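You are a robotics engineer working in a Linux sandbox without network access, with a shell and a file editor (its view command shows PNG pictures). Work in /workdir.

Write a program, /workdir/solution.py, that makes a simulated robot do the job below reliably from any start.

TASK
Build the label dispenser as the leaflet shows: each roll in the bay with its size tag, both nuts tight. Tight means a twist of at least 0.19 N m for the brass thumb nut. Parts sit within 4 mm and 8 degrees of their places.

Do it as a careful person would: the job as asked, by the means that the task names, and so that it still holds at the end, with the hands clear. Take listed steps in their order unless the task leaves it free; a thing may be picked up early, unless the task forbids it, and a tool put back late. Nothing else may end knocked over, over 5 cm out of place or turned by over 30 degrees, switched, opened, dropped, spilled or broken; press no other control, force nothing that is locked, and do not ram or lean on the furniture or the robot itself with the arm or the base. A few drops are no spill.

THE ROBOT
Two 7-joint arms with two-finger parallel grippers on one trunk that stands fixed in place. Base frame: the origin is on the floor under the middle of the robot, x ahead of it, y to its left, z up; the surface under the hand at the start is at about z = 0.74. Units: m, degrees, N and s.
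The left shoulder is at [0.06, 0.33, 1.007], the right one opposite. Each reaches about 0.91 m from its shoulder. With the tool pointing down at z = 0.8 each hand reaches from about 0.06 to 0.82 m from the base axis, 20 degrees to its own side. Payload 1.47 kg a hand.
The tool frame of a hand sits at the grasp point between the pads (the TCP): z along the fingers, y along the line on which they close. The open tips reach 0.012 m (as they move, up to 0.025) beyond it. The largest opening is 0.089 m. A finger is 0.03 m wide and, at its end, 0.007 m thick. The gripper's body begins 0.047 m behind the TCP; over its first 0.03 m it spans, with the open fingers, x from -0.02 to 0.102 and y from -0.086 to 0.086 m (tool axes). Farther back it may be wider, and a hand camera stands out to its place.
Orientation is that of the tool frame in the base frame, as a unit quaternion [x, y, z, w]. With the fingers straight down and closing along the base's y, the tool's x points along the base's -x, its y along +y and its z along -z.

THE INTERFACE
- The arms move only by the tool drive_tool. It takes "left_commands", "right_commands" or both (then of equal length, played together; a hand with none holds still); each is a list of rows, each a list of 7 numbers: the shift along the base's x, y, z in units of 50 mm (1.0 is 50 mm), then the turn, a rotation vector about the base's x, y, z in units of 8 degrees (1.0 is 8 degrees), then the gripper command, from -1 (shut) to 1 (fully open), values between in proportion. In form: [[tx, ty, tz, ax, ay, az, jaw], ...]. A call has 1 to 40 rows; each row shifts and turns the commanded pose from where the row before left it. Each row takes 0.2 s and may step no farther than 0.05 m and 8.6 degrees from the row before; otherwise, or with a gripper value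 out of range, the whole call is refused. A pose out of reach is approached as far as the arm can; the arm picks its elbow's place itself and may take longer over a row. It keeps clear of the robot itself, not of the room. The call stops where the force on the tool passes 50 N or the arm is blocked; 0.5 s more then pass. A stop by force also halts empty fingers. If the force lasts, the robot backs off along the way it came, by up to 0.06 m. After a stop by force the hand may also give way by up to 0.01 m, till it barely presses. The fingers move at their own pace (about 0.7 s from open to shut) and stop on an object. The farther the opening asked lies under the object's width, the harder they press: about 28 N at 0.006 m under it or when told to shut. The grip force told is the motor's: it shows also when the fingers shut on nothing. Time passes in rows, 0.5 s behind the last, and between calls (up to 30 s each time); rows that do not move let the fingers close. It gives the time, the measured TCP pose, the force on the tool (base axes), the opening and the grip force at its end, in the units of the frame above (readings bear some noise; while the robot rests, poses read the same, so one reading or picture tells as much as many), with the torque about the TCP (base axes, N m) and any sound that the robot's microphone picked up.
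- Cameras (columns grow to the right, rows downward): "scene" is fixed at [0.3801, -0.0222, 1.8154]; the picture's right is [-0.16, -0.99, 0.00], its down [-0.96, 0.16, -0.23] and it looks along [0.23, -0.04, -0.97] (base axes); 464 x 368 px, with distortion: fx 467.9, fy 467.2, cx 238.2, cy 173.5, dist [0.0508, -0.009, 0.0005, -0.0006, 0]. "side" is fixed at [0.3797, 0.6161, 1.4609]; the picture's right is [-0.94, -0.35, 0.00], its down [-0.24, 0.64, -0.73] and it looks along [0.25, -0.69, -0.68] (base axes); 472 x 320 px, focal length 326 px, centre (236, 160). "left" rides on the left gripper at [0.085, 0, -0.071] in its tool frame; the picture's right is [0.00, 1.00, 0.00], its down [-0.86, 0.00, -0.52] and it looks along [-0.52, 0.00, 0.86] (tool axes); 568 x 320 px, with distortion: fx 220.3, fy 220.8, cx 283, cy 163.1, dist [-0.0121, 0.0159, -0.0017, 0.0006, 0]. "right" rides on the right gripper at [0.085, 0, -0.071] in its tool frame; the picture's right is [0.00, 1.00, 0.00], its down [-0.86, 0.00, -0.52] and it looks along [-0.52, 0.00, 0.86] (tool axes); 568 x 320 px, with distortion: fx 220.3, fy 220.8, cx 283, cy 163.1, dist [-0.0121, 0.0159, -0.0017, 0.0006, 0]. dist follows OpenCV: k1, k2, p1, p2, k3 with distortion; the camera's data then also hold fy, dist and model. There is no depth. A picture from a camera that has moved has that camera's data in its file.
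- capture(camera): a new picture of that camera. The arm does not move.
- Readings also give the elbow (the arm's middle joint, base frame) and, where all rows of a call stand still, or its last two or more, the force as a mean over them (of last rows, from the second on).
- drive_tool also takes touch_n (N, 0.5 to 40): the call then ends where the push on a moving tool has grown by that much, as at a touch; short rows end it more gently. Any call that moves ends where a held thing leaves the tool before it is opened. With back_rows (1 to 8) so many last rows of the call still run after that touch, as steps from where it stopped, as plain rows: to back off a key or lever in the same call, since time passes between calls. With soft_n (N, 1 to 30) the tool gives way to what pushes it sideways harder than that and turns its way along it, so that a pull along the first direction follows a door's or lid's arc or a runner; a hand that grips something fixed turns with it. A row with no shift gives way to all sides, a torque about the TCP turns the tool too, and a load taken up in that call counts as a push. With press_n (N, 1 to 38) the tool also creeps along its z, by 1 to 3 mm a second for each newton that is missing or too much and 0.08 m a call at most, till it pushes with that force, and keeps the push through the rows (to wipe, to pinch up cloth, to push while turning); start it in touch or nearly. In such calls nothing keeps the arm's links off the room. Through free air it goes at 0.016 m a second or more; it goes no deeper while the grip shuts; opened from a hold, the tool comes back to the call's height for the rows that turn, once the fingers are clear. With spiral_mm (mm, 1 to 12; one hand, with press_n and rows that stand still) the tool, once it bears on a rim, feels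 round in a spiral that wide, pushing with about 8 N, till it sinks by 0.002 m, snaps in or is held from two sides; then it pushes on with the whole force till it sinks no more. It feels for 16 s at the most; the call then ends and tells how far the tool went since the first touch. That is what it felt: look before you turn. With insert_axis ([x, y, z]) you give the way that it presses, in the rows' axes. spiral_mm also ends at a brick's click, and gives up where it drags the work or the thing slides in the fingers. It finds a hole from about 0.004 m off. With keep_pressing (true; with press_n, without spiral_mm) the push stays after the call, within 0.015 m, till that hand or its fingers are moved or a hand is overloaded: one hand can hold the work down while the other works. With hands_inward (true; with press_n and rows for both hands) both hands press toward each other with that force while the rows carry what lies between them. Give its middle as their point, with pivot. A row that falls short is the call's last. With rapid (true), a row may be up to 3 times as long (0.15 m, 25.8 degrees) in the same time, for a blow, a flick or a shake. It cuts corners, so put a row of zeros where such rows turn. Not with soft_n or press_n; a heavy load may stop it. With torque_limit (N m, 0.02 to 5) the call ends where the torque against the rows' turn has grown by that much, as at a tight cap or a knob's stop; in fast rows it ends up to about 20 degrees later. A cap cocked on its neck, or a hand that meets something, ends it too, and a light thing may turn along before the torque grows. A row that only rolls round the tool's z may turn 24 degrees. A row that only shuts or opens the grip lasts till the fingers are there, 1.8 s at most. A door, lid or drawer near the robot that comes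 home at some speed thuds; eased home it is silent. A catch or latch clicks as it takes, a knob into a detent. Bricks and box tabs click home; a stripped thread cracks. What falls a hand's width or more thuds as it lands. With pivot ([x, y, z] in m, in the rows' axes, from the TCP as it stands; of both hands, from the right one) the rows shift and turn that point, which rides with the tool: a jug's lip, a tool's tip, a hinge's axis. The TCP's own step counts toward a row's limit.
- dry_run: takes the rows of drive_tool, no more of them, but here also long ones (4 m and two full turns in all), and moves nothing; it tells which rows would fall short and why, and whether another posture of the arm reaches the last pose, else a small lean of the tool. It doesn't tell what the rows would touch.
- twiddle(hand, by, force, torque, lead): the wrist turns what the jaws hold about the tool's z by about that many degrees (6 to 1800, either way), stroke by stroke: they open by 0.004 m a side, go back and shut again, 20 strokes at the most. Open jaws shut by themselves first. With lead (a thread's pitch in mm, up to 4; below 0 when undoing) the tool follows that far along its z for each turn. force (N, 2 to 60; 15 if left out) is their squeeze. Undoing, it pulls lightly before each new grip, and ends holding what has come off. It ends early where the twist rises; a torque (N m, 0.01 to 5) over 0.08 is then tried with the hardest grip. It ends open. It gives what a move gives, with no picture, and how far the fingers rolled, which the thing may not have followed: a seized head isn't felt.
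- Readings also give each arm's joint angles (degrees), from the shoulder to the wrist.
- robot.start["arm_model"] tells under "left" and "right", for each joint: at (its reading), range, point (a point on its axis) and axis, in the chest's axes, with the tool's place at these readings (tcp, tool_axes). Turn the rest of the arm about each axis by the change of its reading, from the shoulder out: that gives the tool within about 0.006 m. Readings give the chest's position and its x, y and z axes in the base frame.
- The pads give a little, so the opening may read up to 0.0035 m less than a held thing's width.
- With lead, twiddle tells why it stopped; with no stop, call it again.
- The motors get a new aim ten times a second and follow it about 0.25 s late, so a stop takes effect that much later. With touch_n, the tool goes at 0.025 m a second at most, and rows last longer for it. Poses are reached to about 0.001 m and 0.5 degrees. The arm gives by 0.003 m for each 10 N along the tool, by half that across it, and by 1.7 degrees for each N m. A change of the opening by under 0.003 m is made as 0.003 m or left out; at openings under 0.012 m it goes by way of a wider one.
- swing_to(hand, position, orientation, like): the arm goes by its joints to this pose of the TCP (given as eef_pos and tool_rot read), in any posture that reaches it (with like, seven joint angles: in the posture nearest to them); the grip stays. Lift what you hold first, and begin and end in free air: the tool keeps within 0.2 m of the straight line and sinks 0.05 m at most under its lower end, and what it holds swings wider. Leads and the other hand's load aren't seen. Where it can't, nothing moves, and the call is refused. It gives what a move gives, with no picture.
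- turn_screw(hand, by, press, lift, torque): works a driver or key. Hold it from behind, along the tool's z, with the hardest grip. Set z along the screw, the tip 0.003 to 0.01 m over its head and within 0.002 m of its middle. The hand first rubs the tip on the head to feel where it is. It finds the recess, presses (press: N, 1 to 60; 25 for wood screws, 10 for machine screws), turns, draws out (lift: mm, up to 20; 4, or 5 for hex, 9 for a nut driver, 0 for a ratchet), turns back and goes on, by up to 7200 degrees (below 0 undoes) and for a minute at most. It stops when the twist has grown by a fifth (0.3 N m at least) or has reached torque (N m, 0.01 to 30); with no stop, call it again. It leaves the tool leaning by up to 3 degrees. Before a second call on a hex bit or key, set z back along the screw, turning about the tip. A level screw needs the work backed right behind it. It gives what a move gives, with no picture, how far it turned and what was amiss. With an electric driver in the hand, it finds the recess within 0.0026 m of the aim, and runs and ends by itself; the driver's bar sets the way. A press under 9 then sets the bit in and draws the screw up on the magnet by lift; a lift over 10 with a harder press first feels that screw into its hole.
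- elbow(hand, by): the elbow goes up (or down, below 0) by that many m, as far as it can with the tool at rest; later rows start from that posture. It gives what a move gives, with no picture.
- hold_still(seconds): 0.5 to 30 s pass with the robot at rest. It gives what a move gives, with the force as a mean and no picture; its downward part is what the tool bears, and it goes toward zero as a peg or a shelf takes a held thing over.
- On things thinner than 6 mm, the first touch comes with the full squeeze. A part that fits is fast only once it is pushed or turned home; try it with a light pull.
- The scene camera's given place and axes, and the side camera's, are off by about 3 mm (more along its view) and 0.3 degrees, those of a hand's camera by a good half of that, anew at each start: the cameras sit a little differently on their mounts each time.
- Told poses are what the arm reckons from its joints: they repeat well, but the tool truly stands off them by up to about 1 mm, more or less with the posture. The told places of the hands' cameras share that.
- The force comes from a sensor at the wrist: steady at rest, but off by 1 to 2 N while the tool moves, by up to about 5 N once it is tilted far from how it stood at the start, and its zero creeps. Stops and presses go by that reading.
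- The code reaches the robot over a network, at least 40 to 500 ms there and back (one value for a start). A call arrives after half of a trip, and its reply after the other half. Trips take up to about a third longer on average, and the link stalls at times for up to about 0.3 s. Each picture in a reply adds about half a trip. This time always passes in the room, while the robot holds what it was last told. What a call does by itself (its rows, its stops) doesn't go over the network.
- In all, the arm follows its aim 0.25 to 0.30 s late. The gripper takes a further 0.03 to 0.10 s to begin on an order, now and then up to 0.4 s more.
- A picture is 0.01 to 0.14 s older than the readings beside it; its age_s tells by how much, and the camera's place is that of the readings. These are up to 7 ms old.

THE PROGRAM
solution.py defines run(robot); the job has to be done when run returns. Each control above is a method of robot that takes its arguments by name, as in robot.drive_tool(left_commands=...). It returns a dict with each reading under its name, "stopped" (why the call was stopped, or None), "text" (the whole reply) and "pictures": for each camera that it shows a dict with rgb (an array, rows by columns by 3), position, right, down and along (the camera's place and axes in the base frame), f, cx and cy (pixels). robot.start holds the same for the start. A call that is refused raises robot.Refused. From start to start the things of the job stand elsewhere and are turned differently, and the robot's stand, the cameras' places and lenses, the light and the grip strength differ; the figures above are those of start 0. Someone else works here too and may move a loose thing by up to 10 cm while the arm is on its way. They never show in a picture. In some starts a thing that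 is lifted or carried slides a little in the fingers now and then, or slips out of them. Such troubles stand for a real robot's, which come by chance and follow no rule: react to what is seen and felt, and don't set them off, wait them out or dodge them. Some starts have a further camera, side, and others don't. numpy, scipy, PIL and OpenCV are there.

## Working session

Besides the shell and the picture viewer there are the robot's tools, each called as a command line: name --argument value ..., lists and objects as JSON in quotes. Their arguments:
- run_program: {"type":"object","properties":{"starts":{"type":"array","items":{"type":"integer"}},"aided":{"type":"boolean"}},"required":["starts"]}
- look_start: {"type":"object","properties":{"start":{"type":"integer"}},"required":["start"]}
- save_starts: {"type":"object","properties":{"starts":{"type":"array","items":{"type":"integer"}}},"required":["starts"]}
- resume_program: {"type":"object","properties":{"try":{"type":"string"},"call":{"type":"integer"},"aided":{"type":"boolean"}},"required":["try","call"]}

Start 0 reads:
time_s: 0.0
left_eef_pos: [0.3677, 0.135, 1.0868]
left_tool_rot: [0.0, 1.0, 0.0, 0.001]
left_wrist_force: [0.0, 0.0, 0.0]
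left_torque: [-0.01, 0.0, 0.0]
left_opening: 0.0888
left_grasp_force: 0.1
left_joint angles: [44.2, -22.4, -9.4, 119.0, -3.6, 83.1, -144.1]
left_elbow: [0.0199, 0.3809, 1.298]
right_eef_pos: [0.4019, -0.2304, 1.0452]
right_tool_rot: [0.001, 1.0, 0.001, 0.001]
right_wrist_force: [0.1, 0.0, 0.0]
right_torque: [0.01, 0.01, 0.0]
right_opening: 0.0888
right_grasp_force: 0.1
right_joint angles: [64.2, -32.0, -37.4, 126.7, -19.0, 80.2, -145.3]
right_elbow: [0.0368, -0.4519, 1.278]
chest position: [-0.0001, 0.0, 1.0069]
chest axes: [[1.0, 0.0004, 0.0], [-0.0004, 1.0, 0.0], [0.0, 0.0, 1.0]]
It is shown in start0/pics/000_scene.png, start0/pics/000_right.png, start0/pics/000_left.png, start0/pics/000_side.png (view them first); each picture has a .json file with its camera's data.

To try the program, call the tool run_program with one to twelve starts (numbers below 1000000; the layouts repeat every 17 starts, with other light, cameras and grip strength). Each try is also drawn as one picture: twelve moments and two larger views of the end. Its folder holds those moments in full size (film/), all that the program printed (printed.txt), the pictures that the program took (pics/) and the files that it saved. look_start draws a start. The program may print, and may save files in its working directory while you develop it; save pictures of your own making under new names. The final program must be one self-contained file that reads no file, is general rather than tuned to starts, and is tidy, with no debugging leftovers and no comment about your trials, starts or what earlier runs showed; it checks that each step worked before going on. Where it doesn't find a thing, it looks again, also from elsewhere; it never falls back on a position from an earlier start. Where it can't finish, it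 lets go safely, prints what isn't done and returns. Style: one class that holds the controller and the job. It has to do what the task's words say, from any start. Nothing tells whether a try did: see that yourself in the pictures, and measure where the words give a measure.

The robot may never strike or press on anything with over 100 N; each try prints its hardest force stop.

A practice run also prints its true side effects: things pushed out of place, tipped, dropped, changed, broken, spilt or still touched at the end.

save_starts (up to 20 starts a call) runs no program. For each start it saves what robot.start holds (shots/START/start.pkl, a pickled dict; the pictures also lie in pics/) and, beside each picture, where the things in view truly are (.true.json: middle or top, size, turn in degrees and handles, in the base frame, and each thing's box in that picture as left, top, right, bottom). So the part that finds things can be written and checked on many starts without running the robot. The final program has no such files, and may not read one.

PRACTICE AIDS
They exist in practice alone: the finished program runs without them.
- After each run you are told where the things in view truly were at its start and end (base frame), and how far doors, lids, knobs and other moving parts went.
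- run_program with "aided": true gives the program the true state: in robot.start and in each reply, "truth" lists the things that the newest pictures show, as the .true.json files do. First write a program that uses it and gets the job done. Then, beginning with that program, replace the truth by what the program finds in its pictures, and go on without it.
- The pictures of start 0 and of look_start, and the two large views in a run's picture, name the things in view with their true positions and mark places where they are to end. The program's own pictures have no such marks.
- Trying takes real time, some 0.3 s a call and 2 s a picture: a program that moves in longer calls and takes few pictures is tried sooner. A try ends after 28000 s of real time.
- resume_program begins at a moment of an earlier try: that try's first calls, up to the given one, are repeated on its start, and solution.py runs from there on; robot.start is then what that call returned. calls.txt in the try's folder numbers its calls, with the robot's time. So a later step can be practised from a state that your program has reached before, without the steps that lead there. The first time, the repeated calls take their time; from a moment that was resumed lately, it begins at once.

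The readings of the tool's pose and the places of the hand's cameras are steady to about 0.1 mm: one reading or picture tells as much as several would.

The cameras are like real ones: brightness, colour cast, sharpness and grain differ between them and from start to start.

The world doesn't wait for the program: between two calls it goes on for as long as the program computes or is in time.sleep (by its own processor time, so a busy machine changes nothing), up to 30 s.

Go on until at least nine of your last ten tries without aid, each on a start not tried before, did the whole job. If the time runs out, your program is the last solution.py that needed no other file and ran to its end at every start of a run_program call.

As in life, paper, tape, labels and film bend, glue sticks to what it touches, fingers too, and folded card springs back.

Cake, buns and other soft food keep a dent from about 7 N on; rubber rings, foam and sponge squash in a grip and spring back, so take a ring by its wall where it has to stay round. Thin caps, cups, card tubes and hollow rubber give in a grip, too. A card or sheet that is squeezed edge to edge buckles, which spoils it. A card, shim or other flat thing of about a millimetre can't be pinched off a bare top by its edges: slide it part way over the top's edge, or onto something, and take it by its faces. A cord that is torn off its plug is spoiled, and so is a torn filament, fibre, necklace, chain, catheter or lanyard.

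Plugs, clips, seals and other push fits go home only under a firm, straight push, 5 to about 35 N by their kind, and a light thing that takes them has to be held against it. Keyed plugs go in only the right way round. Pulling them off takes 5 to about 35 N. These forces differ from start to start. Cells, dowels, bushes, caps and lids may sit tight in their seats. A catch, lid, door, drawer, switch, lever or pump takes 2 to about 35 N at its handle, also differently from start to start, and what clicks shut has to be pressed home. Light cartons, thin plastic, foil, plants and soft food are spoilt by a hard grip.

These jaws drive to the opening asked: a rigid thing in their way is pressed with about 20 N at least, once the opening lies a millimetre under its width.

```bash
cd /workdir; ls -laR . | head -50; cat start0/pics/*.json; nproc; python3 -V
```

```text
.:
total 16
drwxr-xr-x  4 agent agent 4096 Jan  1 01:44 .
drwxr-xr-x 22 root  root  4096 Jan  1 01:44 ..
drwxr-xr-x  2 agent agent 4096 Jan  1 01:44 pics
drwxr-xr-x  3 agent agent 4096 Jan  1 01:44 start0

./pics:
total 8
drwxr-xr-x 2 agent agent 4096 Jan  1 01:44 .
drwxr-xr-x 4 agent agent 4096 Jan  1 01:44 ..

./start0:
total 12
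drwxr-xr-x 3 agent agent 4096 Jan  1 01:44 .
drwxr-xr-x 4 agent agent 4096 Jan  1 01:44 ..
drwxr-xr-x 2 agent agent 4096 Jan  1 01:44 pics

./start0/pics:
total 1128
drwxr-xr-x 2 agent agent   4096 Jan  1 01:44 .
drwxr-xr-x 3 agent agent   4096 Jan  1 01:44 ..
-rw-r--r-- 1 agent agent    274 Jan  1  1970 000_left.json
-rw-r--r-- 1 agent agent 276150 Jan  1  1970 000_left.png
-rw-r--r-- 1 agent agent    275 Jan  1  1970 000_right.json
-rw-r--r-- 1 agent agent 297541 Jan  1  1970 000_right.png
-rw-r--r-- 1 agent agent    276 Jan  1  1970 000_scene.json
-rw-r--r-- 1 agent agent 269229 Jan  1  1970 000_scene.png
-rw-r--r-- 1 agent agent    199 Jan  1  1970 000_side.json
-rw-r--r-- 1 agent agent 282248 Jan  1  1970 000_side.png
{"position": [0.282, 0.1347, 1.1569], "right": [-0.0015, 1.0, -0.0005], "down": [0.8552, 0.0016, 0.5183], "along": [0.5183, 0.0003, -0.8552], "f": 220.3, "cx": 283.0, "cy": 163.1, "fy": 220.8, "dist": [-0.0121, 0.0159, -0.0017, 0.0006, 0], "model": "radial", "age_s": 0.024}{"position": [0.3168, -0.2289, 1.1163], "right": [0.0002, 1.0, 0.0008], "down": [0.8552, -0.0006, 0.5183], "along": [0.5183, 0.0006, -0.8552], "f": 220.3, "cx": 283.0, "cy": 163.1, "fy": 220.8, "dist": [-0.0121, 0.0159, -0.0017, 0.0006, 0], "model": "radial", "age_s": 0.027}{"position": [0.3801, -0.0222, 1.8154], "right": [-0.16, -0.9871, 0.0], "down": [-0.9596, 0.1555, -0.2344], "along": [0.2314, -0.0375, -0.9721], "f": 467.9, "cx": 238.2, "cy": 173.5, "fy": 467.2, "dist": [0.0508, -0.009, 0.0005, -0.0006, 0], "model": "radial", "age_s": 0.056}{"position": [0.3797, 0.6161, 1.4609], "right": [-0.9379, -0.3469, 0.0], "down": [-0.2367, 0.6399, -0.7311], "along": [0.2536, -0.6857, -0.6823], "f": 325.5, "cx": 236.0, "cy": 160.0, "age_s": 0.041}2
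Python 3.13.15
```

View /workdir/start0/pics/000_scene.png

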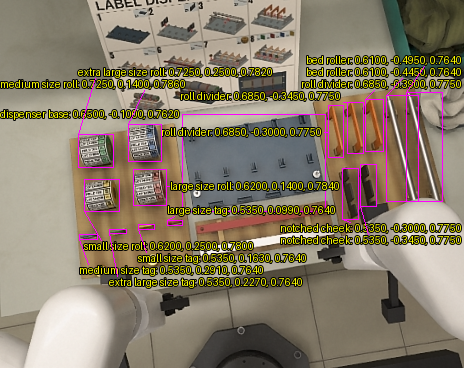

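View /workdir/start0/pics/000_right.png

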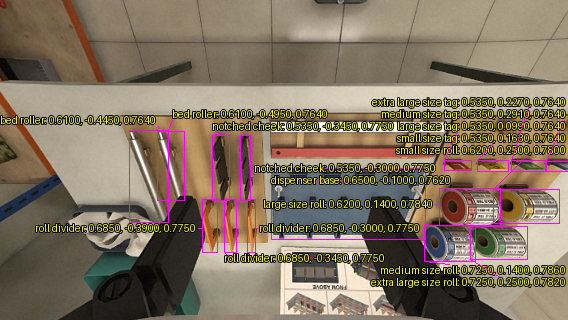

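View /workdir/start0/pics/000_left.png

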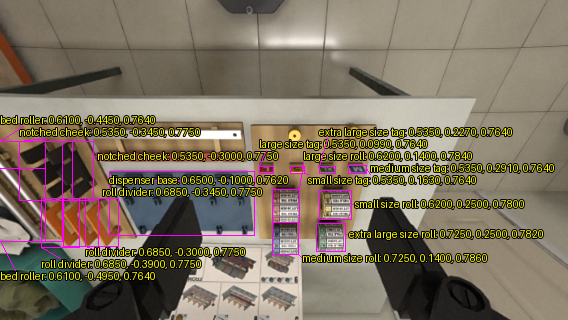

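View /workdir/start0/pics/000_side.png

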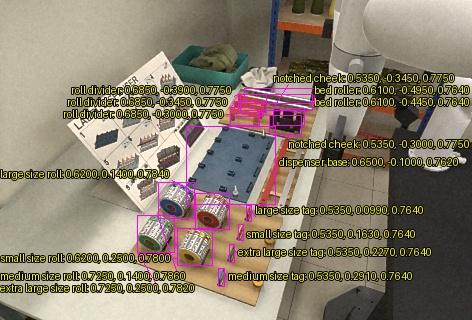

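save_starts --starts '[0,1,2,3,4,5,6,7,8,9,10,11,12,13,14,15,16]'

```text
shots/0: start.pkl, pics/000_scene.true.json, pics/000_right.true.json, pics/000_left.true.json, pics/000_side.true.json
shots/1: start.pkl, pics/000_scene.true.json, pics/000_right.true.json, pics/000_left.true.json, pics/000_side.true.json
shots/2: start.pkl, pics/000_scene.true.json, pics/000_right.true.json, pics/000_left.true.json, pics/000_side.true.json
shots/3: start.pkl, pics/000_scene.true.json, pics/000_right.true.json, pics/000_left.true.json, pics/000_side.true.json
shots/4: start.pkl, pics/000_scene.true.json, pics/000_right.true.json, pics/000_left.true.json, pics/000_side.true.json
shots/5: start.pkl, pics/000_scene.true.json, pics/000_right.true.json, pics/000_left.true.json, pics/000_side.true.json
shots/6: start.pkl, pics/000_scene.true.json, pics/000_right.true.json, pics/000_left.true.json, pics/000_side.true.json
shots/7: start.pkl, pics/000_scene.true.json, pics/000_right.true.json, pics/000_left.true.json, pics/000_side.true.json
shots/8: start.pkl, pics/000_scene.true.json, pics/000_right.true.json, pics/000_left.true.json, pics/000_side.true.json
shots/9: start.pkl, pics/000_scene.true.json, pics/000_right.true.json, pics/000_left.true.json, pics/000_side.true.json
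shots/10: start.pkl, pics/000_scene.true.json, pics/000_right.true.json, pics/000_left.true.json, pics/000_side.true.json
shots/11: start.pkl, pics/000_scene.true.json, pics/000_right.true.json, pics/000_left.true.json, pics/000_side.true.json
shots/12: start.pkl, pics/000_scene.true.json, pics/000_right.true.json, pics/000_left.true.json, pics/000_side.true.json
shots/13: start.pkl, pics/000_scene.true.json, pics/000_right.true.json, pics/000_left.true.json, pics/000_side.true.json
shots/14: start.pkl, pics/000_scene.true.json, pics/000_right.true.json, pics/000_left.true.json, pics/000_side.true.json
shots/15: start.pkl, pics/000_scene.true.json, pics/000_right.true.json, pics/000_left.true.json, pics/000_side.true.json
shots/16: start.pkl, pics/000_scene.true.json, pics/000_right.true.json, pics/000_left.true.json, pics/000_side.true.json
```

```bash
cd /workdir; ls shots/0 shots/0/pics; cat shots/0/pics/000_scene.true.json; echo; cat shots/0/pics/000_left.true.json; python3 -c "
import pickle
d=pickle.load(open('shots/0/start.pkl','rb'))
for k,v in d.items():
    if k!='pictures': print(k,repr(v))
for k,v in d['pictures'].items(): print(k,{a:(b if a!='rgb' else b.shape) for a,b in v.items()})
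"; pip list 2>/dev/null
```

```text
shots/0:
pics
start.pkl

shots/0/pics:
000_left.json
000_left.png
000_left.true.json
000_right.json
000_right.png
000_right.true.json
000_scene.json
000_scene.png
000_scene.true.json
000_side.json
000_side.png
000_side.true.json
{"time_s": 0.0, "things": [{"name": "dispenser base", "centre": [0.65, -0.1, 0.762], "size": [0.31, 0.19, 0.045], "yaw": -90.0, "tilt": 0, "foot_top_z": [0.74, 0.785], "box": [182, 114, 325, 211]}, {"name": "notched cheek", "centre": [0.535, -0.3, 0.775], "size": [0.004, 0.11, 0.054], "yaw": -90.0, "tilt": 0, "foot_top_z": [0.748, 0.802], "box": [342, 168, 358, 219]}, {"name": "notched cheek", "centre": [0.535, -0.345, 0.775], "size": [0.004, 0.11, 0.054], "yaw": -90.0, "tilt": 0, "foot_top_z": [0.748, 0.802], "box": [360, 164, 376, 206]}, {"name": "roll divider", "centre": [0.685, -0.3, 0.775], "size": [0.004, 0.11, 0.054], "yaw": -90.0, "tilt": 0, "foot_top_z": [0.748, 0.802], "box": [328, 105, 343, 157]}, {"name": "roll divider", "centre": [0.685, -0.345, 0.775], "size": [0.004, 0.11, 0.054], "yaw": -90.0, "tilt": 0, "foot_top_z": [0.748, 0.802], "box": [347, 102, 363, 153]}, {"name": "roll divider", "centre": [0.685, -0.39, 0.775], "size": [0.004, 0.11, 0.054], "yaw": -90.0, "tilt": 0, "foot_top_z": [0.748, 0.802], "box": [365, 99, 383, 151]}, {"name": "bed roller", "centre": [0.61, -0.445, 0.764], "size": [0.286, 0.016, 0.016], "yaw": 0.0, "tilt": 0, "foot_top_z": [0.756, 0.772], "box": [386, 95, 418, 201]}, {"name": "bed roller", "centre": [0.61, -0.495, 0.764], "size": [0.286, 0.016, 0.016], "yaw": 0.0, "tilt": 0, "foot_top_z": [0.756, 0.772], "box": [406, 92, 442, 201]}, {"name": "small size roll", "centre": [0.62, 0.25, 0.78], "size": [0.058, 0.064, 0.064], "yaw": -90.0, "tilt": 0, "foot_top_z": [0.748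, 0.812], "box": [84, 179, 119, 211]}, {"name": "small size tag", "centre": [0.535, 0.163, 0.764], "size": [0.03, 0.003, 0.032], "yaw": -90.0, "tilt": 0, "foot_top_z": [0.748, 0.78], "box": [138, 224, 154, 229]}, {"name": "medium size roll", "centre": [0.725, 0.14, 0.786], "size": [0.058, 0.076, 0.076], "yaw": -90.0, "tilt": 0, "foot_top_z": [0.748, 0.824], "box": [128, 124, 161, 161]}, {"name": "medium size tag", "centre": [0.535, 0.291, 0.764], "size": [0.03, 0.003, 0.032], "yaw": -90.0, "tilt": 0, "foot_top_z": [0.748, 0.78], "box": [79, 234, 97, 239]}, {"name": "large size roll", "centre": [0.62, 0.14, 0.784], "size": [0.058, 0.072, 0.072], "yaw": -90.0, "tilt": 0, "foot_top_z": [0.748, 0.82], "box": [133, 169, 166, 205]}, {"name": "large size tag", "centre": [0.535, 0.099, 0.764], "size": [0.03, 0.003, 0.032], "yaw": -90.0, "tilt": 0, "foot_top_z": [0.748, 0.78], "box": [167, 220, 182, 225]}, {"name": "extra large size roll", "centre": [0.725, 0.25, 0.782], "size": [0.058, 0.068, 0.068], "yaw": -90.0, "tilt": 0, "foot_top_z": [0.748, 0.816], "box": [78, 134, 113, 167]}, {"name": "extra large size tag", "centre": [0.535, 0.227, 0.764], "size": [0.03, 0.003, 0.032], "yaw": -90.0, "tilt": 0, "foot_top_z": [0.748, 0.78], "box": [109, 229, 126, 233]}]}
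{"time_s": 0.0, "things": [{"name": "dispenser base", "centre": [0.65, -0.1, 0.762], "size": [0.31, 0.19, 0.045], "yaw": -90.0, "tilt": 0, "foot_top_z": [0.74, 0.785], "box": [109, 171, 254, 235]}, {"name": "notched cheek", "centre": [0.535, -0.3, 0.775], "size": [0.004, 0.11, 0.054], "yaw": -90.0, "tilt": 0, "foot_top_z": [0.748, 0.802], "box": [45, 141, 93, 200]}, {"name": "notched cheek", "centre": [0.535, -0.345, 0.775], "size": [0.004, 0.11, 0.054], "yaw": -90.0, "tilt": 0, "foot_top_z": [0.748, 0.802], "box": [19, 141, 72, 200]}, {"name": "roll divider", "centre": [0.685, -0.3, 0.775], "size": [0.004, 0.11, 0.054], "yaw": -90.0, "tilt": 0, "foot_top_z": [0.748, 0.802], "box": [85, 198, 118, 246]}, {"name": "roll divider", "centre": [0.685, -0.345, 0.775], "size": [0.004, 0.11, 0.054], "yaw": -90.0, "tilt": 0, "foot_top_z": [0.748, 0.802], "box": [63, 198, 98, 246]}, {"name": "roll divider", "centre": [0.685, -0.39, 0.775], "size": [0.004, 0.11, 0.054], "yaw": -90.0, "tilt": 0, "foot_top_z": [0.748, 0.802], "box": [41, 198, 79, 247]}, {"name": "bed roller", "centre": [0.61, -0.445, 0.764], "size": [0.286, 0.016, 0.016], "yaw": 0.0, "tilt": 0, "foot_top_z": [0.756, 0.772], "box": [-15, 141, 62, 241]}, {"name": "bed roller", "centre": [0.61, -0.495, 0.764], "size": [0.286, 0.016, 0.016], "yaw": 0.0, "tilt": 0, "foot_top_z": [0.756, 0.772], "box": [-15, 168, 45, 241]}, {"name": "small size roll", "centre": [0.62, 0.25, 0.78], "size": [0.058, 0.064, 0.064], "yaw": -90.0, "tilt": 0, "foot_top_z": [0.748, 0.812], "box": [319, 190, 351, 219]}, {"name": "small size tag", "centre": [0.535, 0.163, 0.764], "size": [0.03, 0.003, 0.032], "yaw": -90.0, "tilt": 0, "foot_top_z": [0.748, 0.78], "box": [290, 166, 304, 173]}, {"name": "medium size roll", "centre": [0.725, 0.14, 0.786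], "size": [0.058, 0.076, 0.076], "yaw": -90.0, "tilt": 0, "foot_top_z": [0.748, 0.824], "box": [272, 222, 298, 254]}, {"name": "medium size tag", "centre": [0.535, 0.291, 0.764], "size": [0.03, 0.003, 0.032], "yaw": -90.0, "tilt": 0, "foot_top_z": [0.748, 0.78], "box": [348, 165, 366, 173]}, {"name": "large size roll", "centre": [0.62, 0.14, 0.784], "size": [0.058, 0.072, 0.072], "yaw": -90.0, "tilt": 0, "foot_top_z": [0.748, 0.82], "box": [272, 189, 299, 222]}, {"name": "large size tag", "centre": [0.535, 0.099, 0.764], "size": [0.03, 0.003, 0.032], "yaw": -90.0, "tilt": 0, "foot_top_z": [0.748, 0.78], "box": [259, 166, 273, 173]}, {"name": "extra large size roll", "centre": [0.725, 0.25, 0.782], "size": [0.058, 0.068, 0.068], "yaw": -90.0, "tilt": 0, "foot_top_z": [0.748, 0.816], "box": [316, 223, 345, 251]}, {"name": "extra large size tag", "centre": [0.535, 0.227, 0.764], "size": [0.03, 0.003, 0.032], "yaw": -90.0, "tilt": 0, "foot_top_z": [0.748, 0.78], "box": [319, 166, 335, 173]}]}stopped None
text 'time_s: 0.0\nleft_eef_pos: [0.3677, 0.135, 1.0868]\nleft_tool_rot: [0.0, 1.0, 0.0, 0.001]\nleft_wrist_force: [0.0, 0.0, 0.0]\nleft_torque: [-0.01, 0.0, 0.0]\nleft_opening: 0.0888\nleft_grasp_force: 0.1\nleft_joint angles: [44.2, -22.4, -9.4, 119.0, -3.6, 83.1, -144.1]\nleft_elbow: [0.0199, 0.3809, 1.298]\nright_eef_pos: [0.4019, -0.2304, 1.0452]\nright_tool_rot: [0.001, 1.0, 0.001, 0.001]\nright_wrist_force: [0.1, 0.0, 0.0]\nright_torque: [0.01, 0.01, 0.0]\nright_opening: 0.0888\nright_grasp_force: 0.1\nright_joint angles: [64.2, -32.0, -37.4, 126.7, -19.0, 80.2, -145.3]\nright_elbow: [0.0368, -0.4519, 1.278]\nchest position: [-0.0001, 0.0, 1.0069]\nchest axes: [[1.0, 0.0004, 0.0], [-0.0004, 1.0, 0.0], [0.0, 0.0, 1.0]]'
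time_s 0.0
left_eef_pos [0.3677, 0.135, 1.0868]
left_tool_rot [0.0, 1.0, 0.0, 0.001]
left_wrist_force [0.0, 0.0, 0.0]
left_torque [-0.01, 0.0, 0.0]
left_opening 0.0888
left_grasp_force 0.1
left_joint angles [44.2, -22.4, -9.4, 119.0, -3.6, 83.1, -144.1]
left_elbow [0.0199, 0.3809, 1.298]
right_eef_pos [0.4019, -0.2304, 1.0452]
right_tool_rot [0.001, 1.0, 0.001, 0.001]
right_wrist_force [0.1, 0.0, 0.0]
right_torque [0.01, 0.01, 0.0]
right_opening 0.0888
right_grasp_force 0.1
right_joint angles [64.2, -32.0, -37.4, 126.7, -19.0, 80.2, -145.3]
right_elbow [0.0368, -0.4519, 1.278]
chest position [-0.0001, 0.0, 1.0069]
chest axes [[1.0, 0.0004, 0.0], [-0.0004, 1.0, 0.0], [0.0, 0.0, 1.0]]
arm_model {'left': {'at': [44.17, -22.39, -9.37, 118.98, -3.6, 83.11, -144.06], 'range': [[-175.0, 175.0], [-116.0, 118.0], [-175.0, 175.0], [-3.0, 181.0], [-175.0, 175.0], [-95.0, 178.0], [-175.0, 175.0]], 'point': [[0.06, 0.33, 0.0], [0.06, 0.33, 0.0], [-0.0201, 0.4078, 0.2709], [0.0203, 0.3805, 0.2906], [0.3059, 0.1795, 0.3266], [0.3059, 0.1795, 0.3266], [0.3676, 0.1349, 0.2297]], 'axis': [[0.0, 0.0, -1.0], [0.6968, 0.7173, 0.0], [0.2732, -0.2654, -0.9246], [0.5796, 0.8126, -0.062], [-0.804, 0.5826, 0.1192], [0.5868, 0.8098, 0.0004], [-0.0009, 0.0001, 1.0]], 'slides': [False, False, False, False, False, False, False], 'tcp': [0.3677, 0.1349, 0.0799], 'tool_axes': [[-1.0, -0.0002, -0.0009], [-0.0002, 1.0, -0.0001], [0.0009, -0.0001, -1.0]]}, 'right': {'at': [64.21, -32.01, -37.4, 126.69, -19.03, 80.18, -145.33], 'range': [[-175.0, 175.0], [-116.0, 118.0], [-175.0, 175.0], [-3.0, 181.0], [-175.0, 175.0], [-95.0, 178.0], [-175.0, 175.0]], 'point': [[0.06, -0.33, 0.0], [0.06, -0.33, 0.0], [-0.0076, -0.4698, 0.2485], [0.0365, -0.4519, 0.2706], [0.339, -0.274, 0.2849], [0.339, -0.274, 0.2849], [0.4016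, -0.2307, 0.188]], 'axis': [[0.0, 0.0, 1.0], [-0.9004, 0.4351, 0.0], [-0.2306, -0.4773, 0.848], [-0.4912, 0.8094, 0.322], [0.8114, 0.5596, -0.169], [-0.5677, 0.8233, 0.0006], [0.001, 0.0014, -1.0]], 'slides': [False, False, False, False, False, False, False], 'tcp': [0.4018, -0.2305, 0.0382], 'tool_axes': [[-1.0, 0.0014, -0.001], [0.0014, 1.0, 0.0015], [0.001, 0.0014, -1.0]]}}
scene {'position': array([ 0.3801, -0.0222,  1.8154]), 'right': array([-0.16  , -0.9871,  0.    ]), 'down': array([-0.9596,  0.1555, -0.2344]), 'along': array([ 0.2314, -0.0375, -0.9721]), 'f': 467.9, 'cx': 238.2, 'cy': 173.5, 'fy': 467.2, 'dist': array([ 0.0508, -0.009 ,  0.0005, -0.0006,  0.    ]), 'model': 'radial', 'age_s': 0.056, 'rgb': (368, 464, 3)}
right {'position': array([ 0.3168, -0.2289,  1.1163]), 'right': array([2.e-04, 1.e+00, 8.e-04]), 'down': array([ 8.552e-01, -6.000e-04,  5.183e-01]), 'along': array([ 5.183e-01,  6.000e-04, -8.552e-01]), 'f': 220.3, 'cx': 283.0, 'cy': 163.1, 'fy': 220.8, 'dist': array([-0.0121,  0.0159, -0.0017,  0.0006,  0.    ]), 'model': 'radial', 'age_s': 0.027, 'rgb': (320, 568, 3)}
left {'position': array([0.282 , 0.1347, 1.1569]), 'right': array([-1.5e-03,  1.0e+00, -5.0e-04]), 'down': array([0.8552, 0.0016, 0.5183]), 'along': array([ 5.183e-01,  3.000e-04, -8.552e-01]), 'f': 220.3, 'cx': 283.0, 'cy': 163.1, 'fy': 220.8, 'dist': array([-0.0121,  0.0159, -0.0017,  0.0006,  0.    ]), 'model': 'radial', 'age_s': 0.024, 'rgb': (320, 568, 3)}
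side {'position': array([0.3797, 0.6161, 1.4609]), 'right': array([-0.9379, -0.3469,  0.    ]), 'down': array([-0.2367,  0.6399, -0.7311]), 'along': array([ 0.2536, -0.6857, -0.6823]), 'f': 325.5, 'cx': 236.0, 'cy': 160.0, 'age_s': 0.041, 'rgb': (320, 472, 3)}
```

```bash
cd /workdir; mkdir -p v; cat > up.py <<'E'
import sys,cv2
# up.py in out scale [x0 y0 x1 y1] [rot]
a=sys.argv
im=cv2.imread(a[1]); s=float(a[3])
if len(a)>=8: x0,y0,x1,y1=map(int,a[4:8]); im=im[y0:y1,x0:x1]
if len(a) in (5,9): im=cv2.rotate(im,cv2.ROTATE_180)
cv2.imwrite(a[2],cv2.resize(im,None,fx=s,fy=s,interpolation=cv2.INTER_CUBIC))
E
python3 up.py shots/0/pics/000_scene.png v/a.png 3; python3 up.py shots/0/pics/000_right.png v/b.png 3 r;python3 up.py shots/0/pics/000_side.png v/c.png 3; python3 up.py shots/0/pics/000_left.png v/d.png 3 r; python3 -c "
import numpy,scipy,cv2,PIL;print(numpy.__version__,scipy.__version__,cv2.__version__)
import matplotlib"; which gcc g++ cc; python3 -c "import torch"; python3 -c "import sklearn";  python3 -c "import mujoco"; free -g
```

```text
2.3.5 1.16.1 4.12.0
               total        used        free      shared  buff/cache   available
Mem:               3           0           3           0           0           3
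Swap:              0           0           0Traceback (most recent call last):
  File "<string>", line 3, in <module>
    import matplotlib
ModuleNotFoundError: No module named 'matplotlib'
which: no gcc in (/usr/local/sbin:/usr/local/bin:/usr/sbin:/usr/bin:/sbin:/bin)
which: no g++ in (/usr/local/sbin:/usr/local/bin:/usr/sbin:/usr/bin:/sbin:/bin)
which: no cc in (/usr/local/sbin:/usr/local/bin:/usr/sbin:/usr/bin:/sbin:/bin)
Traceback (most recent call last):
  File "<string>", line 1, in <module>
    import torch
ModuleNotFoundError: No module named 'torch'
Traceback (most recent call last):
  File "<string>", line 1, in <module>
    import sklearn
ModuleNotFoundError: No module named 'sklearn'
```

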